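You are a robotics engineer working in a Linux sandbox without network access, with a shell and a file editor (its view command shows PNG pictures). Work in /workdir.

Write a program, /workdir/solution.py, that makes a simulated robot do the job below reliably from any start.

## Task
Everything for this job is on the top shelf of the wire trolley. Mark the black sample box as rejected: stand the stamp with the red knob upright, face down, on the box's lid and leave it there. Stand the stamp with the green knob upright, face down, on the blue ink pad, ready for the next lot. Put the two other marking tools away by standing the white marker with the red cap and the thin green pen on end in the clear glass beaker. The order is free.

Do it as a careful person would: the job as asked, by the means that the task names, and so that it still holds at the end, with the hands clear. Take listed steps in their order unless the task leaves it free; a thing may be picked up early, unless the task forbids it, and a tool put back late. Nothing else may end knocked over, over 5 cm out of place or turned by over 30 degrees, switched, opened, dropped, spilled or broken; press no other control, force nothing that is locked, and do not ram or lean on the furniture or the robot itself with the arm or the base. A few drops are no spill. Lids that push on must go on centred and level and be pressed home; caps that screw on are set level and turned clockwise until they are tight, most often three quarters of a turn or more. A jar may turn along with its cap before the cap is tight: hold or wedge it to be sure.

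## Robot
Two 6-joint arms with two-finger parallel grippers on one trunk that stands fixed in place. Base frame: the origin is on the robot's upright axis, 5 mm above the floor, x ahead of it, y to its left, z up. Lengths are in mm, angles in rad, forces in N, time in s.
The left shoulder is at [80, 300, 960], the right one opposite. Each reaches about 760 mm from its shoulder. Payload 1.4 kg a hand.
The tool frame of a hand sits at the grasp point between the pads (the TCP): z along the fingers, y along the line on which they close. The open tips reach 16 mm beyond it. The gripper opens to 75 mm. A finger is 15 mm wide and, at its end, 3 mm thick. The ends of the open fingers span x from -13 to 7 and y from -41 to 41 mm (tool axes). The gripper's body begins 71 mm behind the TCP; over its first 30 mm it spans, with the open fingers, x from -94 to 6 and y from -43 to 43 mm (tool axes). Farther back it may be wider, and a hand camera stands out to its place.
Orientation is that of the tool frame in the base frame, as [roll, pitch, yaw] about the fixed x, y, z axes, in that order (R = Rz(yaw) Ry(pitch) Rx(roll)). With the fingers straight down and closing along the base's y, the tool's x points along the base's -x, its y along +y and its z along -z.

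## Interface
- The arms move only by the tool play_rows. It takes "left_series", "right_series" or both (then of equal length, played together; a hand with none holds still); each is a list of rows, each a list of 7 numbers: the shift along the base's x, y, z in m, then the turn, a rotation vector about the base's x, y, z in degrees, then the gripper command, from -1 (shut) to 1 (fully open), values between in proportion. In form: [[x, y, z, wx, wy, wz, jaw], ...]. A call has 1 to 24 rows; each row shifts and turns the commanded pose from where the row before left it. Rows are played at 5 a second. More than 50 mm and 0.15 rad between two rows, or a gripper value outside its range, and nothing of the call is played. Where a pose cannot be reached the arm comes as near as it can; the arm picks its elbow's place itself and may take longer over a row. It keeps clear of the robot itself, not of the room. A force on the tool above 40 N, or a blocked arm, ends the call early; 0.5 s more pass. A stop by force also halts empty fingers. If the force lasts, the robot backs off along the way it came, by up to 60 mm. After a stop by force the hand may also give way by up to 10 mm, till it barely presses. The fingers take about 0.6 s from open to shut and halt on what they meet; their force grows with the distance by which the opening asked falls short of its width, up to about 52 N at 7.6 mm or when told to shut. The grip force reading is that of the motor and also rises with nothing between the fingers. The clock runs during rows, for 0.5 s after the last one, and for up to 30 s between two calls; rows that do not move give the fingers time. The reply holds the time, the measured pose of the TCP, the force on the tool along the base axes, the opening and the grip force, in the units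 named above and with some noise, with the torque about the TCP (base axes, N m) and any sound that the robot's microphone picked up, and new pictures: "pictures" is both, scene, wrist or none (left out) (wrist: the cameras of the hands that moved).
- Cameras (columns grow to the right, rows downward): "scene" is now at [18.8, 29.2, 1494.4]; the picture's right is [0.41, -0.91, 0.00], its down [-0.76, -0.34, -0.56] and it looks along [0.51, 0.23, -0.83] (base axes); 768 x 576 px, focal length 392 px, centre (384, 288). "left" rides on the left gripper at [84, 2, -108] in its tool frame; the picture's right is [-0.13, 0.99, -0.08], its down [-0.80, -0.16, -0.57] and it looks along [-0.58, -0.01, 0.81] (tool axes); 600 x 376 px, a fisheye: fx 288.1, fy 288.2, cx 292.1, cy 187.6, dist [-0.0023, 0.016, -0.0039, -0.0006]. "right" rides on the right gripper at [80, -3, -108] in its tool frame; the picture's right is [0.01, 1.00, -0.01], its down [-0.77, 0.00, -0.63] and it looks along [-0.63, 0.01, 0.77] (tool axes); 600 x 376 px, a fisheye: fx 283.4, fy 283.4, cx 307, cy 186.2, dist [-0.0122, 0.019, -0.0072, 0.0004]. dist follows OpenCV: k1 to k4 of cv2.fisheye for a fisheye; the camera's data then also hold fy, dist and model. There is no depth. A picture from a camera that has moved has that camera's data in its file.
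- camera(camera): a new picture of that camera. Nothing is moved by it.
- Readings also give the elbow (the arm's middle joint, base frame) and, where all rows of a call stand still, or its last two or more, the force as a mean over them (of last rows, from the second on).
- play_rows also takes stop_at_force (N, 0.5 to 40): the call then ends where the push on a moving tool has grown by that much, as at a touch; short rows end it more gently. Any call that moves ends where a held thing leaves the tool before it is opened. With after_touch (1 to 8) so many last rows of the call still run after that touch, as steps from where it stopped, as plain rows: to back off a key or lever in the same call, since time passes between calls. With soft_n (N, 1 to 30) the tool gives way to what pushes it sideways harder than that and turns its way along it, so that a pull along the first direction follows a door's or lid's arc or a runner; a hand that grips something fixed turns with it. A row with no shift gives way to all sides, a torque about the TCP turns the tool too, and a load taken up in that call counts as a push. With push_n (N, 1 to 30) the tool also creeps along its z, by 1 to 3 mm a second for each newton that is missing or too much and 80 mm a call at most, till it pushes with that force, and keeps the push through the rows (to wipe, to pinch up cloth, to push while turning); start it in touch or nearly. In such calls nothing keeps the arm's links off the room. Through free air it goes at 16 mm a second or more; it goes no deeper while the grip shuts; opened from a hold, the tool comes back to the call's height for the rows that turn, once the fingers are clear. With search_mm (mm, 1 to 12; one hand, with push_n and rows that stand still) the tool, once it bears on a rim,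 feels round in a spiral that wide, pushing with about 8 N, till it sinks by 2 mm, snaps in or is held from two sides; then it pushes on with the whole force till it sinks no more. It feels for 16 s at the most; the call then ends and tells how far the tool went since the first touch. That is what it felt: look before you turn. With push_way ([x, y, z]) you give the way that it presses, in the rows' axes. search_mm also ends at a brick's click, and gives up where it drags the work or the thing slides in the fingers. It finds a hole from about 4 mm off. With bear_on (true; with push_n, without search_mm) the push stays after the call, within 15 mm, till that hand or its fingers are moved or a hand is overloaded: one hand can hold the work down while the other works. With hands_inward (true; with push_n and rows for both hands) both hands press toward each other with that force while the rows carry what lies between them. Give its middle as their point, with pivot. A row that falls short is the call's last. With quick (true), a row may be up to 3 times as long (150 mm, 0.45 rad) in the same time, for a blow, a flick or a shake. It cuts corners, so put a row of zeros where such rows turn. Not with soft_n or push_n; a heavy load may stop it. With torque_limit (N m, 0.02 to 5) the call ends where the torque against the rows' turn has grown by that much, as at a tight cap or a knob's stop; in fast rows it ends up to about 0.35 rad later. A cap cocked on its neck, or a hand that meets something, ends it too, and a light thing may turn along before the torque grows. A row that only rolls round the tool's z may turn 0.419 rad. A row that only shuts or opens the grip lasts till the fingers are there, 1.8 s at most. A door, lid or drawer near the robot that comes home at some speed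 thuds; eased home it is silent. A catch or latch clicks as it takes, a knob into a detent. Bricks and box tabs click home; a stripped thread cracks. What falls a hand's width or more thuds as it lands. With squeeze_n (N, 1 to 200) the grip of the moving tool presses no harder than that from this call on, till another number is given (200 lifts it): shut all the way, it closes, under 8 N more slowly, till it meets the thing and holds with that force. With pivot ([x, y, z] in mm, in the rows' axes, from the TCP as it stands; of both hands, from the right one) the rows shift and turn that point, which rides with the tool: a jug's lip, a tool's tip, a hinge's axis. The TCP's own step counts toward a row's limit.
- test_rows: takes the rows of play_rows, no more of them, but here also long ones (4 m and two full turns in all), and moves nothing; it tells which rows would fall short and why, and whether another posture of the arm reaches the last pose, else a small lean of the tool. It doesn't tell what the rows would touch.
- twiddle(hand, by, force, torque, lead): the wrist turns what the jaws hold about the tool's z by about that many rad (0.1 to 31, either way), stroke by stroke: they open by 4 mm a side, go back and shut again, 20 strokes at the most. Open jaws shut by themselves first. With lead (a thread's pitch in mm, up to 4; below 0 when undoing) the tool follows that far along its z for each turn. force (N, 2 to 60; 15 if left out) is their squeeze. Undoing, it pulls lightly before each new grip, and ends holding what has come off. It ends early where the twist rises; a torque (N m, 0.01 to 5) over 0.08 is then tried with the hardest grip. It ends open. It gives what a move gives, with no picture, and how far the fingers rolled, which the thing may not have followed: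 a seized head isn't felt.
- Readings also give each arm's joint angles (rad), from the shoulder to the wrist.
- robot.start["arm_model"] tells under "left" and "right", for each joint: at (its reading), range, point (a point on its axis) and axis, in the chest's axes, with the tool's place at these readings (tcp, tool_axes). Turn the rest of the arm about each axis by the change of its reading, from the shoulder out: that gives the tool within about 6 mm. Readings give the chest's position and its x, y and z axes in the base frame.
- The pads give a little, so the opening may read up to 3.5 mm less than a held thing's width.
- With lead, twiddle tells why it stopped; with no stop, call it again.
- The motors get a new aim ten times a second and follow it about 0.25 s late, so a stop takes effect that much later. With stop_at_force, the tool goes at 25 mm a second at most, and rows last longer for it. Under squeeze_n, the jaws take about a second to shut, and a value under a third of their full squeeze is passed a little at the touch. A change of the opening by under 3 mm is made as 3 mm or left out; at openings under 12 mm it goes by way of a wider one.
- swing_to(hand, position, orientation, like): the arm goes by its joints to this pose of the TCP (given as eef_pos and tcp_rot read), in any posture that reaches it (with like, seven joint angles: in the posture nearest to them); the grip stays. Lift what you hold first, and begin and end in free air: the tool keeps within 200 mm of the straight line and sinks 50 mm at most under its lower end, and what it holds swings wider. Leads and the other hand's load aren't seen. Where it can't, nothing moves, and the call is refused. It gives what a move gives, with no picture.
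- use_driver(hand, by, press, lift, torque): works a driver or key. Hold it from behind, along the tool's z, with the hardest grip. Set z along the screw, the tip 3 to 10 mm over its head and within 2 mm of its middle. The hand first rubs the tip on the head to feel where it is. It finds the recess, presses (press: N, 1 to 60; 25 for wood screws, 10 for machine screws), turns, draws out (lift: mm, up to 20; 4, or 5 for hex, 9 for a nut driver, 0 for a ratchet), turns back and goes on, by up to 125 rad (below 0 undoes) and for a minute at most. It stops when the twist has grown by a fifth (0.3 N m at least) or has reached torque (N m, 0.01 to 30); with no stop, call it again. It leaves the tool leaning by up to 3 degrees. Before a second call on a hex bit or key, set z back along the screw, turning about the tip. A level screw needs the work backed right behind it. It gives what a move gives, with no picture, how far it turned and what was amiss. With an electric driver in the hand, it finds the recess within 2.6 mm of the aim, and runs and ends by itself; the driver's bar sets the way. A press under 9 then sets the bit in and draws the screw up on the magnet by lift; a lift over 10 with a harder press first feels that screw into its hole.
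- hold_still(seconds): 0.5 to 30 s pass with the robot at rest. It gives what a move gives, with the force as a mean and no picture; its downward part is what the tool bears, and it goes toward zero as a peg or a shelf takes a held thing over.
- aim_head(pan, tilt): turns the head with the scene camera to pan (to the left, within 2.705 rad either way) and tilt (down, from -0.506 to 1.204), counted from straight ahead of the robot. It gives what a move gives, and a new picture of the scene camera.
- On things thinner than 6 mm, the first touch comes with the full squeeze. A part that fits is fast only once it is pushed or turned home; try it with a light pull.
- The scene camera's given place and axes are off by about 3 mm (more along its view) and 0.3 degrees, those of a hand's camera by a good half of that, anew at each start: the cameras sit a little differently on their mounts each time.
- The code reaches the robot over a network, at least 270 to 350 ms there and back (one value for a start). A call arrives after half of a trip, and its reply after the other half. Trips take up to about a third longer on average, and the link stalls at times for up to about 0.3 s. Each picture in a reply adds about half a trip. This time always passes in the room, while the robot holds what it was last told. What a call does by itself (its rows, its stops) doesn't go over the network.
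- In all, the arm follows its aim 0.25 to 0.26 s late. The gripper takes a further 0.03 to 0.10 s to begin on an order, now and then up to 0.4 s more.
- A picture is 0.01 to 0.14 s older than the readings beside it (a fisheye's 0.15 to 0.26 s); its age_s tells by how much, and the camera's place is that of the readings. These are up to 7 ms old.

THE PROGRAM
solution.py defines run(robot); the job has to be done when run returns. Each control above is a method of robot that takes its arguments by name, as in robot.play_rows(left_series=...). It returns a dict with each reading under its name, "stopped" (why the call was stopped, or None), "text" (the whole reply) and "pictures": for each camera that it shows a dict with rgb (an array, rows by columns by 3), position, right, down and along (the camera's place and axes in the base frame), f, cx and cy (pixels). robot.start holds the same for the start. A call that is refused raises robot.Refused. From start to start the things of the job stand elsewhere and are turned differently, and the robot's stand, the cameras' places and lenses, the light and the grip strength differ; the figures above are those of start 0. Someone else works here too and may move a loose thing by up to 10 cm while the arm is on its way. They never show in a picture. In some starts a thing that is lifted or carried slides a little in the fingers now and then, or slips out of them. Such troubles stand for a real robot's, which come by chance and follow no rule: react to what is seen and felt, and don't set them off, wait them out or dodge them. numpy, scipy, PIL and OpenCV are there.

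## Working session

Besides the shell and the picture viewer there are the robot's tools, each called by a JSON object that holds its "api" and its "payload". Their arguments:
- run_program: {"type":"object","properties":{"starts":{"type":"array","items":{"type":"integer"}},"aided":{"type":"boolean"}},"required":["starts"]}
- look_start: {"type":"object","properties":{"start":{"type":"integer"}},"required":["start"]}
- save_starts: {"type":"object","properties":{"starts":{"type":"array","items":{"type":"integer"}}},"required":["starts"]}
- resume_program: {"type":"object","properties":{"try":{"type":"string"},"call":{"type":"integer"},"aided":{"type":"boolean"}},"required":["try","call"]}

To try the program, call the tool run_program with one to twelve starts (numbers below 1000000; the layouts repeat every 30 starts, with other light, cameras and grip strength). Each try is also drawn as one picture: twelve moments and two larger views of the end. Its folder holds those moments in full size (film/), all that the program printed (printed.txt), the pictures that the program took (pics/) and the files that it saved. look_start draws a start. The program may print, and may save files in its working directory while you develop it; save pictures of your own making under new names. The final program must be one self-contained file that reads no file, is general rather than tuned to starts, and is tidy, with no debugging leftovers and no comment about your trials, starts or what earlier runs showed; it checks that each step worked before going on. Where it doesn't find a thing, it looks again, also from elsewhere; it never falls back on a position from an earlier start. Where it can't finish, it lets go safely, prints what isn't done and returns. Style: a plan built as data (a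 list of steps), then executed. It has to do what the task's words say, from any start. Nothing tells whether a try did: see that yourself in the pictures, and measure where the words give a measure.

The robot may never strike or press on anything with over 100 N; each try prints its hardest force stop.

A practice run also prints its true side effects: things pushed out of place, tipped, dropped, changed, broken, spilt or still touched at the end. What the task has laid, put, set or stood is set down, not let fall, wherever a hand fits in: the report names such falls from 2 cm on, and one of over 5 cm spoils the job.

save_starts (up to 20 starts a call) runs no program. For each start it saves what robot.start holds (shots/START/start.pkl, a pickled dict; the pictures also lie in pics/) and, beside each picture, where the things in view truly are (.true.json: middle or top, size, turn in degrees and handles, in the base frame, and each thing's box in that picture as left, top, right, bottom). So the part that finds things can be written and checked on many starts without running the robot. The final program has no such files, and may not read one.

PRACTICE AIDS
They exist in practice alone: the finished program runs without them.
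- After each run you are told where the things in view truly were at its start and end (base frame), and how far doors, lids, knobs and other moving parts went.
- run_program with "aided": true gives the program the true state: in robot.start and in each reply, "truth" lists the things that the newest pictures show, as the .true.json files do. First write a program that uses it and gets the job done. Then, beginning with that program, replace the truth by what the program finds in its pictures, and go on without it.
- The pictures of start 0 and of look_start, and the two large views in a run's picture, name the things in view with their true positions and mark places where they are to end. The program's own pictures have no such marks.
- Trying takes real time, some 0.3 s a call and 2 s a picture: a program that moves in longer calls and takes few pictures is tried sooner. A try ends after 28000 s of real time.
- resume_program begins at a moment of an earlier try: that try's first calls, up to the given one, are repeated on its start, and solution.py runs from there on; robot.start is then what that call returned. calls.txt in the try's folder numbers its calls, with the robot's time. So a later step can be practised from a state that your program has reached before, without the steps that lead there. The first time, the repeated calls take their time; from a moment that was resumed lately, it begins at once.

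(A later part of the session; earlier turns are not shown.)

View /workdir/v/m1.png

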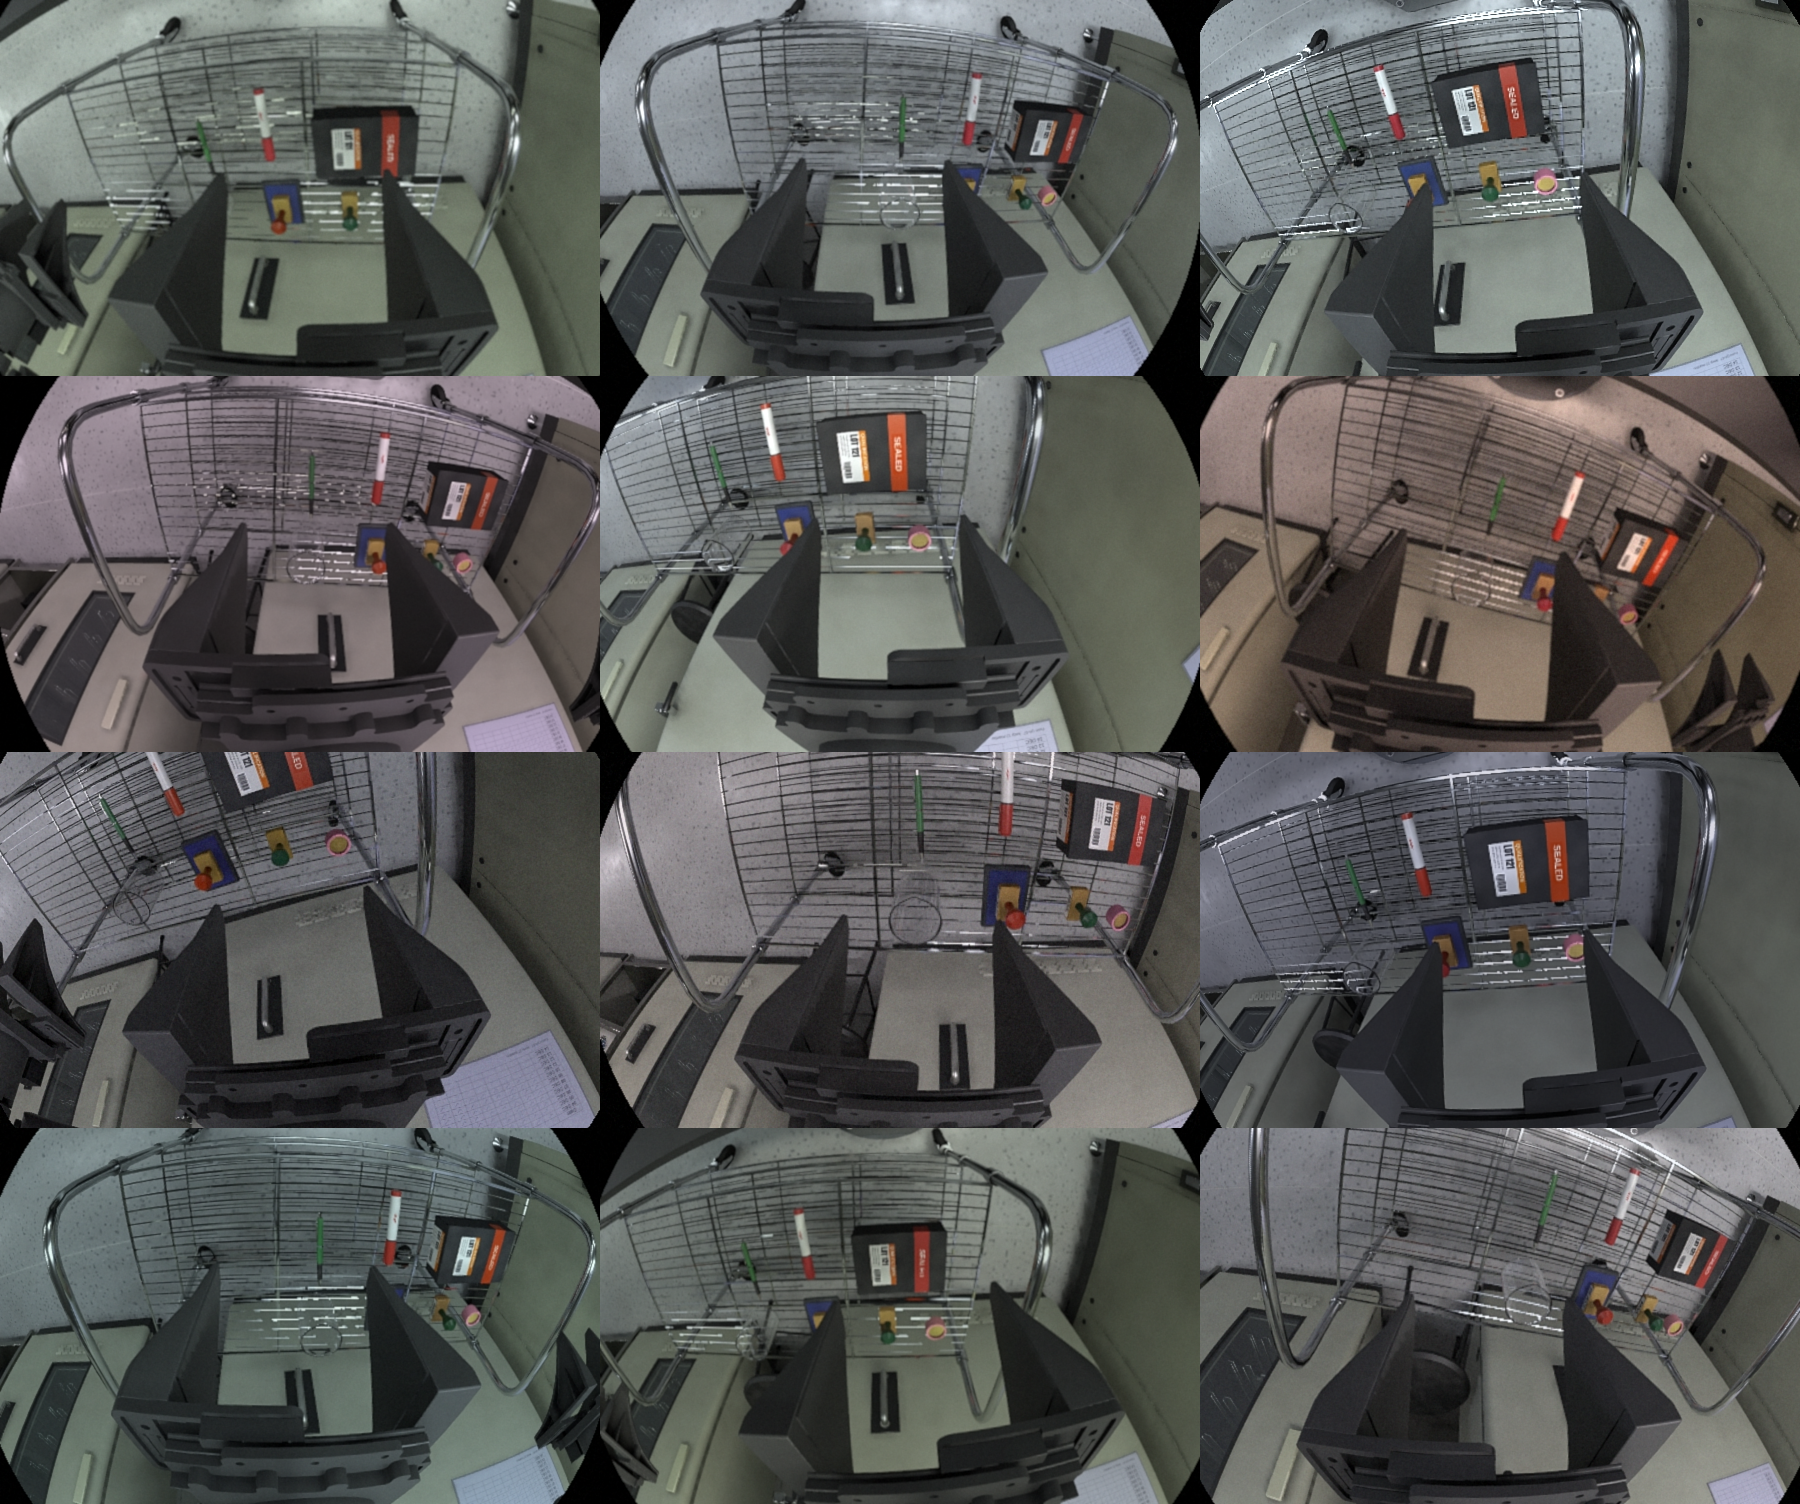

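```bash
cd /workdir; cat > lib.py <<'E'
import json,pickle,numpy as np,cv2
from scipy.spatial.transform import Rotation as Rot
def load(s):
    d=pickle.load(open(f'/workdir/shots/{s}/start.pkl','rb'));T={}
    for c in ['scene','left','right']:
        for t in json.load(open(f'/workdir/shots/{s}/pics/000_{c}.true.json'))['things']: T[t['name']]=t
    return d,T
def tframe(T):
    v=np.array(T['sample box']['centre'][:2])-T['lab beaker']['centre'][:2]
    a=np.arctan2(v[1],v[0])-np.arctan2(299,-130)
    R=Rot.from_euler('z',a).as_matrix(); o=np.array(T['ink pad']['centre'])-[0,0,7]
    return R,o
def rod(a,t):
    K=np.array([[0,-a[2],a[1]],[a[2],0,-a[0]],[-a[1],a[0],0]])
    return np.eye(3)+np.sin(t)*K+(1-np.cos(t))*K@K
J=[0,1,3,4,5,6]
class Kin:
    def __init__(s,m,chest):
        s.at=np.array(m['at'])[J]; s.rng=np.array(m['range'])[J]; s.pt=np.array(m['point'])[J]+chest
        s.ax=np.array(m['axis'])[J]; s.ax/=np.linalg.norm(s.ax,axis=1)[:,None]
        s.tcp=np.array(m['tcp'])+chest; s.R=np.array(m['tool_axes']).T
    def fk(s,q,full=False):
        R=np.eye(3);t=np.zeros(3);P=[];A=[]
        for i in range(6):
            P.append(R@s.pt[i]+t);A.append(R@s.ax[i])
            r=rod(s.ax[i],q[i]-s.at[i]); t=t+R@(s.pt[i]-r@s.pt[i]); R=R@r
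        if full: return R@s.tcp+t,R@s.R,np.array(P),np.array(A)
        return R@s.tcp+t,R@s.R
    def ik(s,p,R,q=None,it=40):
        q=(s.at if q is None else q).copy()
        for _ in range(it):
            p0,R0,P,A=s.fk(q,True)
            e=np.r_[p-p0,200*Rot.from_matrix(R@R0.T).as_rotvec()]
            if np.linalg.norm(e)<0.3: break
            Jm=np.vstack([np.cross(A,p0-P).T,200*A.T])
            dq=np.linalg.solve(Jm.T@Jm+100*np.eye(6),Jm.T@e)
            dq*=min(1,0.4/np.abs(dq).max())
            q=np.clip(q+dq,s.rng[:,0],s.rng[:,1])
        return q,np.linalg.norm(e)
def camR(c): return np.array([c['right'],c['down'],c['along']]).T
def proj_c(c,X):
    X=np.asarray(X,float)
    if 'dist' in c:
        r=np.hypot(X[...,0],X[...,1])+1e-9; th=np.arctan2(r,X[...,2]);k=c['dist'];t2=th*th
        d=th*(1+t2*(k[0]+t2*(k[1]+t2*(k[2]+t2*k[3]))))/r
        return np.stack([c['f']*d*X[...,0]+c['cx'],c['fy']*d*X[...,1]+c['cy']],-1)
    return np.stack([c['f']*X[...,0]/X[...,2]+c['cx'],c['f']*X[...,1]/X[...,2]+c['cy']],-1)
def proj(c,X): return proj_c(c,(np.asarray(X,float)-c['position'])@camR(c))
def ray_c(c,uv):
    uv=np.asarray(uv,float)
    x=(uv[...,0]-c['cx'])/c['f'];y=(uv[...,1]-c['cy'])/c.get('fy',c['f'])
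    if 'dist' in c:
        d=np.hypot(x,y)+1e-9;th=d.copy();k=c['dist']
        for _ in range(8):
            t2=th*th;th=d/(1+t2*(k[0]+t2*(k[1]+t2*(k[2]+t2*k[3]))))
        return np.stack([np.sin(th)*x/d,np.sin(th)*y/d,np.cos(th)],-1)
    v=np.stack([x,y,np.ones_like(x)],-1);return v/np.linalg.norm(v,axis=-1,keepdims=True)
def ray(c,uv): return ray_c(c,uv)@camR(c).T
def tri(os,ds):
    A=sum(np.eye(3)-np.outer(d,d) for d in ds);b=sum((np.eye(3)-np.outer(d,d))@o for o,d in zip(os,ds))
    return np.linalg.solve(A,b)
E
cat > t1.py <<'E'
from lib import *
# orthophotos in the trolley frame, median over starts
def ortho(fn,shape):
    st=[]
    for s in range(40):
        d,T=load(s);R,o=tframe(T);c=d['pictures']['scene']
        X=fn@R.T+o;uv=proj(c,X).astype(np.float32)
        im=cv2.remap(c['rgb'].astype(np.float32),uv[...,0]-.5,uv[...,1]-.5,cv2.INTER_CUBIC,borderValue=(np.nan,)*3);st.append(im)
    return np.nan_to_num(np.nanmedian(st,0)).clip(0,255).astype(np.uint8)[...,::-1]
xs=np.arange(300,-500,-1.);ys=np.arange(500,-700,-1.)
X,Y=np.meshgrid(xs,ys,indexing='ij')
cv2.imwrite('v/o1.png',ortho(np.stack([X,Y,0*X],-1),0))
for s in range(0,40,3):
    d,T=load(s)
    for h in ('left','right'):
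        c=d['pictures'][h];R=Rot.from_euler('xyz',d[h+'_tcp_rot']).as_matrix()
        print(s,h,(R.T@(c['position']-d[h+'_eef_pos'])).round(0),(R.T@c['along']).round(2),(R.T@c['right']).round(2),c['f'],c['rgb'].shape)
E
python3 t1.py 2>&1 | grep -v Warn
```

```text
0 left [  84.    2. -109.] [-0.58 -0.01  0.81] [-0.13  0.99 -0.08] 288.1 (376, 600, 3)
0 right [  80.   -4. -109.] [-0.63  0.01  0.77] [ 0.01  1.   -0.01] 283.4 (376, 600, 3)
3 left [  78.    6. -110.] [-0.68 -0.04  0.73] [-0.04  1.    0.02] 276.8 (376, 600, 3)
3 right [  80.  -11. -111.] [-0.55  0.12  0.83] [ 0.18  0.98 -0.02] 307.7 (376, 600, 3)
6 left [  81.    2. -112.] [-0.54 -0.12  0.83] [-0.12  0.99  0.07] 308.2 (376, 600, 3)
6 right [  83.  -12. -111.] [-0.66  0.06  0.74] [0.17 0.98 0.07] 266.1 (376, 600, 3)
9 left [  81.    5. -107.] [-0.66 -0.1   0.74] [-0.15  0.99 -0.  ] 290.5 (376, 600, 3)
9 right [  84.  -12. -110.] [-0.65  0.13  0.75] [0.21 0.98 0.02] 314.2 (376, 600, 3)
12 left [  78.    1. -107.] [-0.57 -0.06  0.82] [-0.13  0.99 -0.02] 294.9 (376, 600, 3)
12 right [  79.  -11. -107.] [-0.58  0.08  0.81] [ 0.07  1.   -0.05] 297.7 (376, 600, 3)
15 left [  81.   11. -112.] [-0.54 -0.03  0.84] [-0.05  1.    0.01] 276.6 (376, 600, 3)
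15 right [  82.   -7. -108.] [-0.59  0.08  0.8 ] [ 0.11  0.99 -0.02] 288.5 (376, 600, 3)
18 left [  77.    5. -108.] [-0.54 -0.09  0.83] [-0.13  0.99  0.03] 287.4 (376, 600, 3)
18 right [  78.  -13. -111.] [-0.55 -0.02  0.84] [0.14 0.98 0.11] 308.2 (376, 600, 3)
21 left [  84.    8. -109.] [-0.61 -0.    0.79] [-0.05  1.   -0.03] 295.9 (376, 600, 3)
21 right [  79.   -8. -106.] [-0.54  0.12  0.83] [ 0.14  0.99 -0.06] 316.0 (376, 600, 3)
24 left [  84.    6. -112.] [-0.53 -0.1   0.84] [-0.2   0.98 -0.01] 287.7 (376, 600, 3)
24 right [  74.   -5. -107.] [-0.57  0.09  0.82] [ 0.15  0.99 -0.01] 294.2 (376, 600, 3)
27 left [  77.   10. -110.] [-0.67 -0.04  0.74] [-0.02  1.    0.04] 312.2 (376, 600, 3)
27 right [  82.   -5. -111.] [-0.68  0.02  0.74] [ 0.02  1.   -0.02] 288.0 (376, 600, 3)
30 left [  84.    3. -109.] [-0.62 -0.02  0.79] [-0.11  0.99 -0.06] 299.6 (376, 600, 3)
30 right [  81.   -6. -113.] [-0.64  0.08  0.77] [ 0.09  1.   -0.04] 295.8 (376, 600, 3)
33 left [  80.   12. -108.] [-0.67 -0.03  0.74] [-0.05  1.   -0.  ] 276.8 (376, 600, 3)
33 right [  78.   -2. -108.] [-0.6   0.01  0.8 ] [0.06 1.   0.04] 305.6 (376, 600, 3)
36 left [  79.    5. -110.] [-0.53 -0.11  0.84] [-0.13  0.99  0.05] 290.1 (376, 600, 3)
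36 right [  81.   -8. -110.] [-0.58 -0.01  0.82] [0.07 1.   0.06] 298.1 (376, 600, 3)
39 left [  82.    7. -107.] [-0.65 -0.1   0.75] [-0.06  1.    0.07] 280.0 (376, 600, 3)
39 right [  84.   -5. -109.] [-0.59 -0.    0.81] [0.09 0.99 0.07] 291.3 (376, 600, 3)
```

View /workdir/v/o1.png

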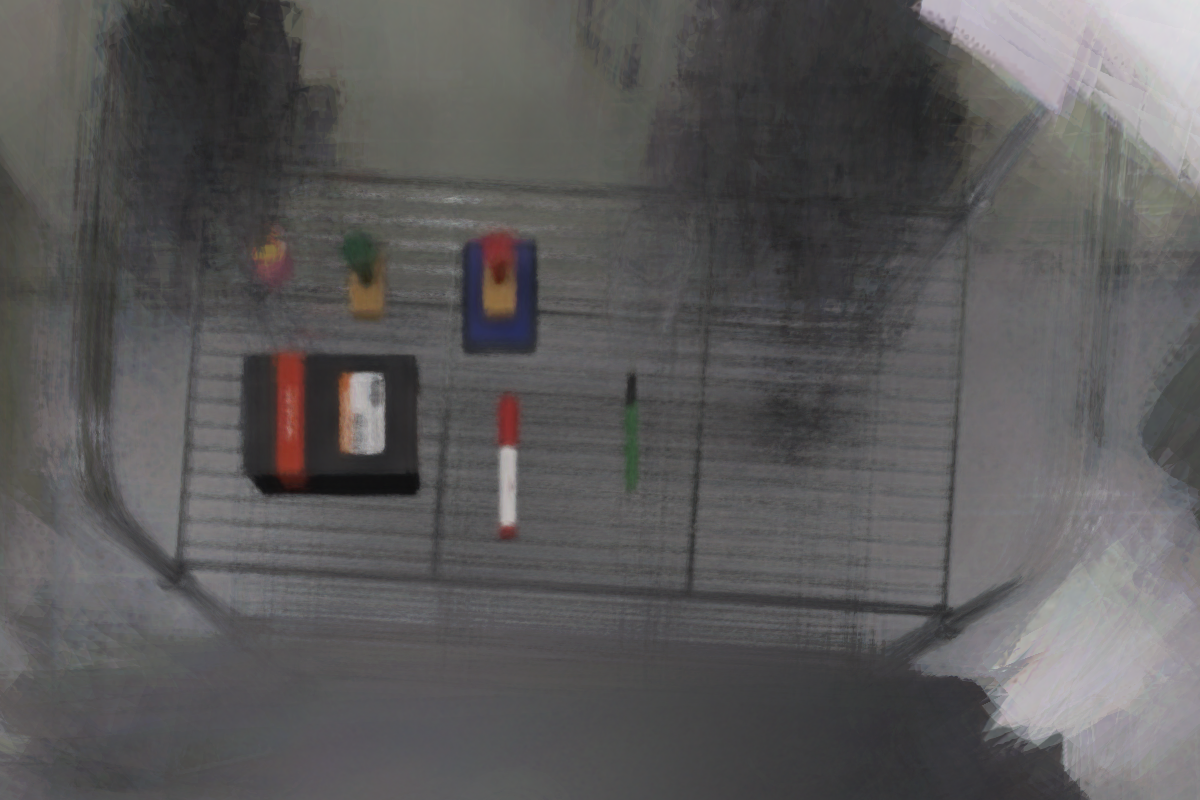

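```bash
cd /workdir; cat > t2.py <<'E'
from lib import *
import warnings;warnings.simplefilter('ignore')
D=[load(s) for s in range(40)]
Q=Rot.from_euler('z',-3.2,degrees=True).as_matrix()
def ortho(fn):
    st=[]
    for d,T in D:
        R,o=tframe(T);c=d['pictures']['scene']
        X=fn@(R@Q).T+o;uv=proj(c,X).astype(np.float32)
        g=c['rgb'].astype(np.float32);g*=110/np.median(g,(0,1))
        st.append(cv2.remap(g,uv[...,0]-.5,uv[...,1]-.5,cv2.INTER_LINEAR,borderValue=(np.nan,)*3))
    return np.nan_to_num(np.nanmedian(st,0)).clip(0,255).astype(np.uint8)[...,::-1].copy()
out=[]
Z,Y=np.meshgrid(np.arange(600,-300,-3.),np.arange(600,-750,-3.),indexing='ij')
for x in (140,170,200,230,260,290):
    im=ortho(np.stack([0*Y+x,Y,Z],-1));cv2.putText(im,f'x={x}',(5,15),0,.5,(0,255,255));out.append(im)
X,Y=np.meshgrid(np.arange(400,-500,-3.),np.arange(600,-750,-3.),indexing='ij')
for z in (170,200,230,260,290,320):
    im=ortho(np.stack([X,Y,0*X+z],-1));cv2.putText(im,f'z={z}',(5,15),0,.5,(0,255,255));out.append(im)
cv2.imwrite('v/o1.png',np.vstack([np.hstack(out[i*3:i*3+3]) for i in range(4)]))
E
python3 t2.py
```

```text
(no output)
```

View /workdir/v/o1.png

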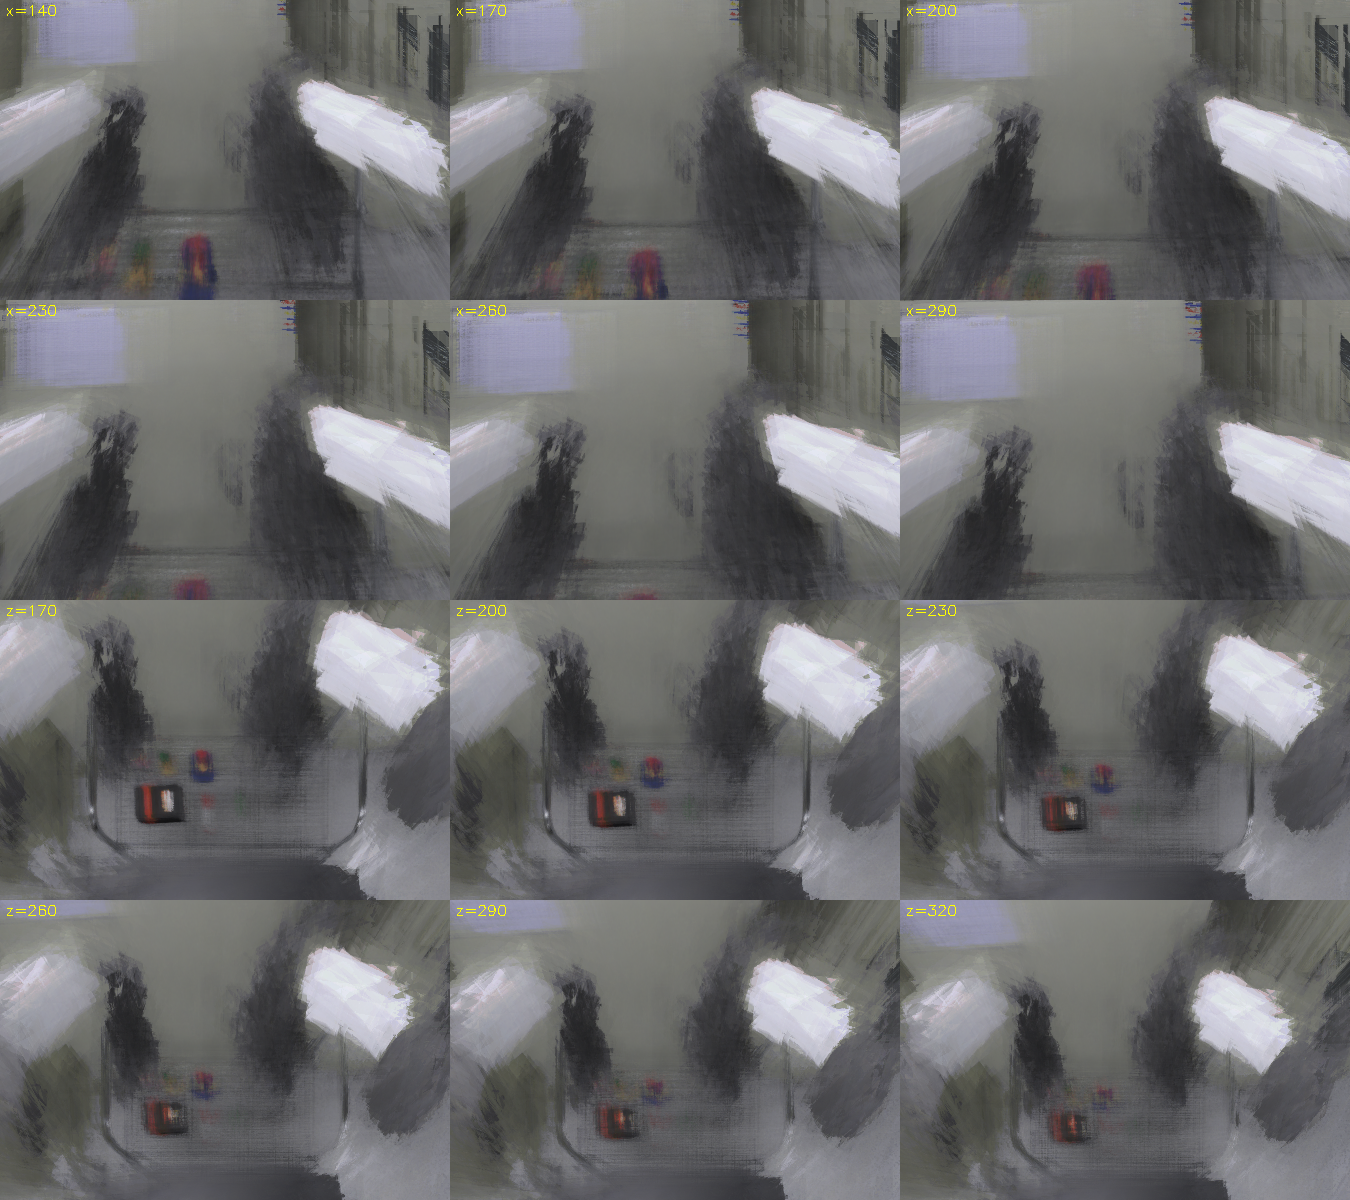

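```bash
cd /workdir; cat > t3.py <<'E'
from lib import *
R0=np.diag([-1.,1,-1])
def pose(yaw,tilt): return Rot.from_euler('z',yaw,degrees=True).as_matrix()@Rot.from_euler('y',-tilt,degrees=True).as_matrix()@R0
def ok(k,p,R):
    for q0 in (None,):
        q,e=k.ik(p,R,q0)
        if e<1 and q[2]>0.3 and (q-k.rng[:,0]).min()>.05 and (k.rng[:,1]-q).min()>.05: return True
    return False
def rng(v): return f"{min(v)}..{max(v)}" if v else '-'
for s in [0,1,4,6,7,9,11,12,14,17,18,19,29]:
    d,T=load(s);R,o=tframe(T);yaw=T['pen']['yaw']
    for h in ('left','right'):
        k=Kin(d['arm_model'][h],np.array(d['chest position']))
        o_=f'{s} {h[0]} '
        for n,L in (('marker pen',50),('pen',52)):
            c=np.array(T[n]['centre']);c[2]=o[2]+16
            for sg in (1,-1):
                o_+=f" {n[0]}{'far' if sg>0 else 'near'}:"+rng([t for t in range(-40,45,5) if ok(k,c+sg*L*R[:,0],pose(yaw,t))])
        for n in ('reject stamp','pass stamp'):
            c=np.array(T[n]['centre'])+[0,0,22]
            o_+=f" {n[:3]}:"+rng([t for t in range(0,65,5) if ok(k,c,pose(yaw,t))])
        c=np.array(T['sample box']['centre'])+[0,0,90];o_+=" box:"+rng([t for t in range(0,65,5) if ok(k,c,pose(yaw,t))])
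        c=np.array(T['lab beaker']['centre']);c[2]=o[2]+115
        az=np.degrees(np.arctan2(c[1]-k.pt[0][1],c[0]-60))
        o_+=f" bk az{az:.0f}:"+rng([t for t in range(0,100,5) if ok(k,c,pose(az,t))])+' '+rng([t for t in range(0,100,5) if ok(k,c+[0,0,115],pose(az,t))])
        o_+=" B:"+str([int(y) for y in range(-180,180,15) if ok(k,c,pose(az+y,-40))])
        print(o_)
E
time python3 t3.py
```

```text
0 l  mfar:-10..40 mnear:-35..40 pfar:10..40 pnear:-15..40 rej:10..60 pas:10..60 box:0..55 bk az-31:20..80 25..90 B:[-120, 120]
0 r  mfar:35..40 mnear:15..40 pfar:15..40 pnear:-10..40 rej:- pas:- box:- bk az32:20..80 25..90 B:[-120]
1 l  mfar:10..40 mnear:-15..40 pfar:- pnear:25..40 rej:35..60 pas:25..60 box:0..60 bk az-37:50..95 50..95 B:[]
1 r  mfar:15..40 mnear:-10..40 pfar:10..40 pnear:-15..40 rej:45..60 pas:- box:50..60 bk az19:20..85 25..90 B:[-120, 120]
4 l  mfar:10..40 mnear:-10..40 pfar:- pnear:20..40 rej:35..60 pas:25..60 box:0..60 bk az-36:50..95 50..95 B:[]
4 r  mfar:20..40 mnear:0..40 pfar:15..40 pnear:-10..40 rej:55..60 pas:- box:- bk az20:25..85 25..90 B:[-120, 120]
6 l  mfar:-20..40 mnear:-40..40 pfar:0..40 pnear:-20..40 rej:5..60 pas:5..60 box:0..55 bk az-24:15..80 15..85 B:[-120, -105, 105, 120]
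6 r  mfar:- mnear:30..40 pfar:25..40 pnear:0..40 rej:- pas:- box:- bk az37:35..90 35..95 B:[]
7 l  mfar:-30..40 mnear:-40..40 pfar:5..40 pnear:-20..40 rej:0..60 pas:0..60 box:0..50 bk az-43:15..80 15..85 B:[-120, -105, 105, 120]
7 r  mfar:-10..40 mnear:-35..40 pfar:-15..40 pnear:-40..40 rej:15..60 pas:50..60 box:25..60 bk az30:0..65 0..75 B:[-120, -105, -90, 90, 105, 120]
9 l  mfar:-10..40 mnear:-35..40 pfar:10..40 pnear:-10..40 rej:15..60 pas:10..60 box:0..55 bk az-25:25..85 25..90 B:[-120, 120]
9 r  mfar:- mnear:25..40 pfar:30..40 pnear:5..40 rej:- pas:- box:- bk az34:35..95 40..95 B:[]
11 l  mfar:-25..40 mnear:-40..40 pfar:10..40 pnear:-15..40 rej:0..60 pas:0..60 box:0..50 bk az-42:20..80 20..85 B:[-120, 120]
11 r  mfar:-10..40 mnear:-30..40 pfar:-15..40 pnear:-35..40 rej:20..60 pas:60..60 box:30..60 bk az28:0..70 0..80 B:[-120, -105, -90, 90, 105, 120]
12 l  mfar:- mnear:25..40 pfar:- pnear:- rej:- pas:40..60 box:0..60 bk az-54:- - B:[]
12 r  mfar:-20..40 mnear:-40..40 pfar:-15..40 pnear:-40..40 rej:5..60 pas:20..60 box:0..60 bk az-3:0..65 0..75 B:[-120, -105, -90, 90, 105, 120]
14 l  mfar:20..40 mnear:-5..40 pfar:- pnear:40..40 rej:45..60 pas:30..60 box:0..60 bk az-46:65..95 60..95 B:[]
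14 r  mfar:-5..40 mnear:-25..40 pfar:-5..40 pnear:-30..40 rej:25..60 pas:55..60 box:25..60 bk az10:5..75 10..80 B:[-120, -105, 105, 120]
17 l  mfar:10..40 mnear:-15..40 pfar:- pnear:20..40 rej:35..60 pas:25..60 box:0..60 bk az-41:50..95 50..95 B:[]
17 r  mfar:5..40 mnear:-15..40 pfar:0..40 pnear:-20..40 rej:35..60 pas:- box:45..60 bk az17:15..75 15..85 B:[-120, -105, 120]
18 l  mfar:10..40 mnear:-15..40 pfar:40..40 pnear:15..40 rej:35..60 pas:30..60 box:0..60 bk az-37:45..95 45..95 B:[]
18 r  mfar:25..40 mnear:0..40 pfar:10..40 pnear:-10..40 rej:55..60 pas:- box:- bk az21:20..85 25..90 B:[-120, 120]
19 l  mfar:35..40 mnear:10..40 pfar:- pnear:- rej:- pas:45..60 box:0..60 bk az-43:- 80..95 B:[]
19 r  mfar:10..40 mnear:-15..40 pfar:5..40 pnear:-15..40 rej:35..60 pas:- box:30..60 bk az8:20..80 20..85 B:[-120, 120]
29 l  mfar:0..40 mnear:-25..40 pfar:20..40 pnear:0..40 rej:20..60 pas:20..60 box:0..60 bk az-27:30..90 35..95 B:[]
29 r  mfar:- mnear:25..40 pfar:30..40 pnear:5..40 rej:- pas:- box:- bk az30:35..95 35..95 B:[]
real	0m21.912s
user	0m21.657s
sys	0m0.052s
```

```bash
cd /workdir; python3 -c "
import cv2,numpy as np
ims=[cv2.imread(f'shots/{s}/pics/000_scene.png') for s in (12,13,19,9)]
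cv2.imwrite('v/m1.png',np.vstack([np.hstack(ims[i*2:i*2+2]) for i in range(2)]))
"
```

```text
(no output)
```

View /workdir/v/m1.png

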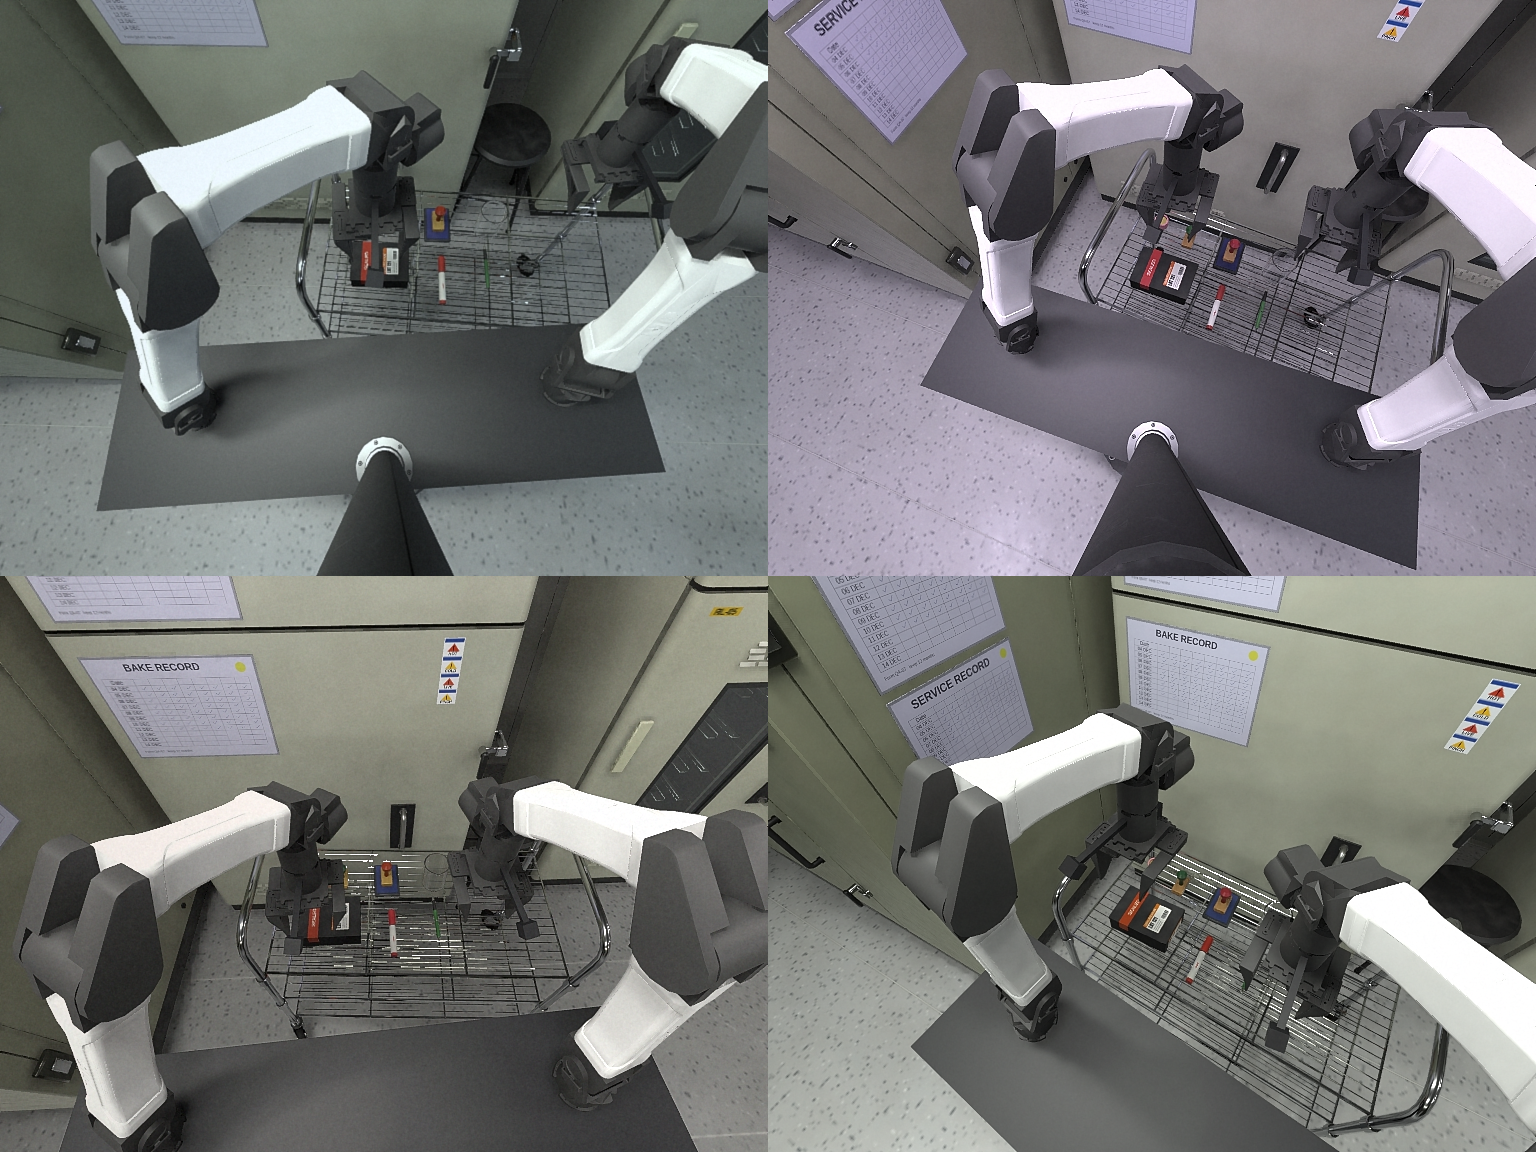

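```bash
cd /workdir; cat > exp_head.py <<'E'
import numpy as np, pickle
from scipy.spatial.transform import Rotation as Rot
R0=np.diag([-1.,1,-1])
def pose(yaw,tilt): return Rot.from_euler('z',yaw,degrees=True).as_matrix()@Rot.from_euler('y',-tilt,degrees=True).as_matrix()@R0
class X:
    def __init__(s,robot):
        s.r=robot; s.log=[('start',{},robot.start)]; s.last=robot.start
        s.p={h:np.array(robot.start[h+'_eef_pos']) for h in('left','right')}
        s.R={h:Rot.from_euler('xyz',robot.start[h+'_tcp_rot']).as_matrix() for h in('left','right')}
        s.j={'left':1,'right':1}
        t=robot.start['truth']; t=t['things'] if isinstance(t,dict) else t
        s.T={a['name']:a for a in t}
    def call(s,n,**k):
        r=getattr(s.r,n)(**k); s.log.append((n,k,r)); s.last=r; return r
    def go(s,h,p=None,R=None,gap=None,step=40,hold=0,**k):
        p=s.p[h] if p is None else np.array(p,float); R=s.R[h] if R is None else R
        if gap is not None: s.j[h]=gap/37.5-1
        d=p-s.p[h]; w=Rot.from_matrix(R@s.R[h].T).as_rotvec()
        n=int(max(1,np.ceil(np.linalg.norm(d)/step),np.ceil(np.linalg.norm(w)/.12)))
        rows=[[*map(float,d/n/1000),*map(float,np.degrees(w/n)),s.j[h]]]*n+[[0]*6+[s.j[h]]]*hold
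        r=s.call('play_rows',**{h+'_series':rows},**k); s.p[h]=p; s.R[h]=R
        Rm=Rot.from_euler('xyz',r[h+'_tcp_rot']).as_matrix()
        print(len(s.log)-1,h[0],r['t'],p.round(0),'err',(r[h+'_eef_pos']-p).round(1),Rot.from_matrix(Rm@R.T).as_rotvec(degrees=True).round(1),'F',r[h+'_force'],r[h+'_finger_gap'],r['stopped'])
        return r
    def save(s): pickle.dump(s.log,open('log.pkl','wb'))
def run(robot):
    x=X(robot)
    try: body(x)
    finally: x.save()
E
cat exp_head.py - > solution.py <<'E'
def body(x):
    C=lambda n:np.array(x.T[n]['centre'])
    z0=x.T['pen']['foot_top_z'][0]
    x.go('left',[260,360,980],R0); x.go('right',[260,-360,980],R0)
    x.call('aim_head',pan=0.1,tilt=1.05)
    P=dict(pictures='wrist',hold=2)
    k=C('reject stamp')+[0,0,22]; R=pose(-15,25)
    for d in (200,120,60,30): x.go('left',k-R[:,2]*d,R,**P)
    x.call('camera',camera='scene')
    x.go('left',k-R[:,2]*120,R,**P)
    k=C('pass stamp')+[0,0,22]; R=pose(0,25)
    for d in (120,50,120): x.go('left',k-R[:,2]*d,R,**P)
    x.go('left',C('sample box')+[0,0,150],pose(0,10),**P)
    x.go('left',C('marker pen')+[50,0,150],pose(0,0),**P)
    x.go('left',C('marker pen')+[50,0,70],pose(0,0),**P)
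    x.go('left',C('marker pen')+[50,0,200],pose(0,0),**P)
    x.go('left',[260,360,980],R0)
    b=C('lab beaker')+[0,0,48]
    x.go('right',b+[-100,-60,160],pose(30,15),**P)
    x.go('right',b+[-50,-30,80],pose(30,20),**P)
    x.go('right',b+[-20,-10,40],pose(30,30),**P)
    x.go('right',b+[-60,-35,60],pose(30,60),**P)
    x.call('camera',camera='scene')
    x.go('right',C('pen')+[-10,0,150],pose(0,10),**P)
    x.go('right',C('pen')+[10,0,60],pose(0,10),**P)
    for dx in (0,8,16):
        p=np.array([340+dx,-150,z0+45])
        x.go('right',p,pose(0,0),gap=20,**P)
        x.go('right',p-[0,0,45],step=5,stop_at_force=8,pictures='wrist')
        print(x.last['text'])
        x.p['right']=np.array(x.last['right_eef_pos'])
        x.go('right',hold=3)
        x.go('right',x.p['right']+[0,0,40],hold=2)
    x.go('right',[300,-200,850])
E
```

```text
(no output)
```

{"api": "run_program", "payload": {"starts": [0], "aided": true}}

```text
start 0: the program ran to its end; ended at 78 s after 37 calls; force stops 0; side effects: none; picture: runs/003_start0/film.png
truly, at the start (base frame, mm): reject stamp middle [565.0, 140.0, 631.0], turned -2.0 degrees; sample box middle [431.0, 305.0, 608.0], turned -2.0 degrees; pass stamp middle [578.0, 270.0, 617.0], turned -2.0 degrees; ink pad middle [565.0, 140.0, 587.0], turned -2.0 degrees; marker pen middle [394.0, 137.0, 589.0], turned -2.0 degrees; lab beaker middle [549.0, 1.0, 627.0], turned -2.0 degrees; pen middle [432.0, 13.0, 585.0], turned -2.0 degrees; filled resin mould middle [608.0, 367.0, 593.0], turned -2.0 degrees
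truly, at the end (base frame, mm): reject stamp middle [565.0, 140.0, 631.0], turned -2.0 degrees; sample box middle [431.0, 305.0, 608.0], turned -2.0 degrees; pass stamp middle [578.0, 270.0, 617.0], turned -2.0 degrees; ink pad middle [565.0, 140.0, 587.0], turned -2.0 degrees; marker pen middle [394.0, 137.0, 589.0], turned -2.0 degrees; lab beaker middle [520.0, -70.0, 627.0], turned -3.0 degrees; pen middle [431.0, 13.0, 585.0], turned -2.0 degrees
truly, parts that move: bake oven door turns from 0 (shut) to 100 (open) degrees: 0 at the start, 0 to 0 on the way, 0 at the end
-0.237, -0.073, 0.0, 1.915, 1.312, 1.581, -0.234]
left_elbow: [61.0, 300.0, 1222.9]
right_eef_pos: [345.7, -149.5, 595.3]
right_tcp_rot: [-3.135, -0.01, 3.14]
right_force: [2.0, 0.8, 0.8]
right_torque: [-0.03, 0.05, 0.0]
right_finger_gap: 19.8
right_gripper_force: 0.1
right_joint angles: [0.429, 1.161, 0.0, 1.798, 0.195, 1.573, 0.429]
right_elbow: [298.0, -190.9, 1065.2]
right joints allow a turn about the tool's z of: [1.571, -2.618]
chest position: [0.0, -0.0, 959.9]
chest axes: [[1.0, 0.0, 0.0], [0.0, 1.0, 0.0], [0.0, 0.0, 1.0]]
head pan, tilt: [0.098, 1.052]
stopped in row 9 (right hand): the force on the tool changed by as much as was asked; the commanded pose now lies on the row's line, as far along as the tool got
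31 r 66.1 [ 346. -150.  595.] err [0. 0. 0.] [-0.4  0.6 -0.1] F [2.4, -0.2, 0.1] 19.8 None
32 r 67.5 [ 346. -150.  635.] err [-0.6 -0.7 -4.1] [-0.2  0.4 -0.1] F [2.0, 0.5, -2.8] 20.0 None
33 r 69.1 [ 356. -150.  625.] err [4.5 2.6 3.8] [ 0.3 -0.9 -0.2] F [-2.7, -0.1, 2.7] 20.0 None
34 r 72.2 [ 356. -150.  580.] err [ 1.   1.3 15.2] [-0.2  0.4 -0.3] F [0.4, 0.0, 1.4] 20.0 stopped in row 9 (right hand): the force on the tool changed by as much as was asked; the commanded pose now lies on the row's line, as far along as the tool got
t: 72.2
left_eef_pos: [258.5, 360.3, 975.7]
left_tcp_rot: [3.135, -0.016, -3.138]
left_force: [0.3, 0.7, 1.3]
left_torque: [-0.02, -0.03, 0.01]
left_finger_gap: 75.0
left_gripper_force: 0.0
left_joint angles: [-0.237, -0.073, 0.0, 1.915, 1.312, 1.581, -0.234]
left_elbow: [61.0, 300.0, 1222.9]
right_eef_pos: [357.0, -148.7, 595.2]
right_tcp_rot: [-3.138, -0.007, 3.136]
right_force: [0.4, 0.0, 1.4]
right_torque: [-0.02, 0.04, -0.02]
right_finger_gap: 20.0
right_gripper_force: 0.1
right_joint angles: [0.417, 1.175, 0.0, 1.751, 0.223, 1.571, 0.422]
right_elbow: [301.1, -193.0, 1061.9]
right joints allow a turn about the tool's z of: [1.571, -2.618]
chest position: [0.0, -0.0, 959.9]
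chest axes: [[1.0, 0.0, 0.0], [0.0, 1.0, 0.0], [0.0, 0.0, 1.0]]
head pan, tilt: [0.098, 1.052]
stopped in row 9 (right hand): the force on the tool changed by as much as was asked; the commanded pose now lies on the row's line, as far along as the tool got
35 r 74.1 [ 357. -149.  595.] err [0.3 0.  0. ] [-0.1  0.3 -0.3] F [2.2, 2.0, -0.5] 20.0 None
36 r 75.6 [ 357. -149.  635.] err [-2.  -1.1 -4.9] [-0.2  0.4 -0.2] F [3.4, 1.5, -3.6] 20.0 None
37 r 77.7 [ 300. -200.  850.] err [ 0.  -0.3 -3.2] [-0.1  0.2 -0.2] F [4.5, 2.2, -0.8] 20.0 None
```

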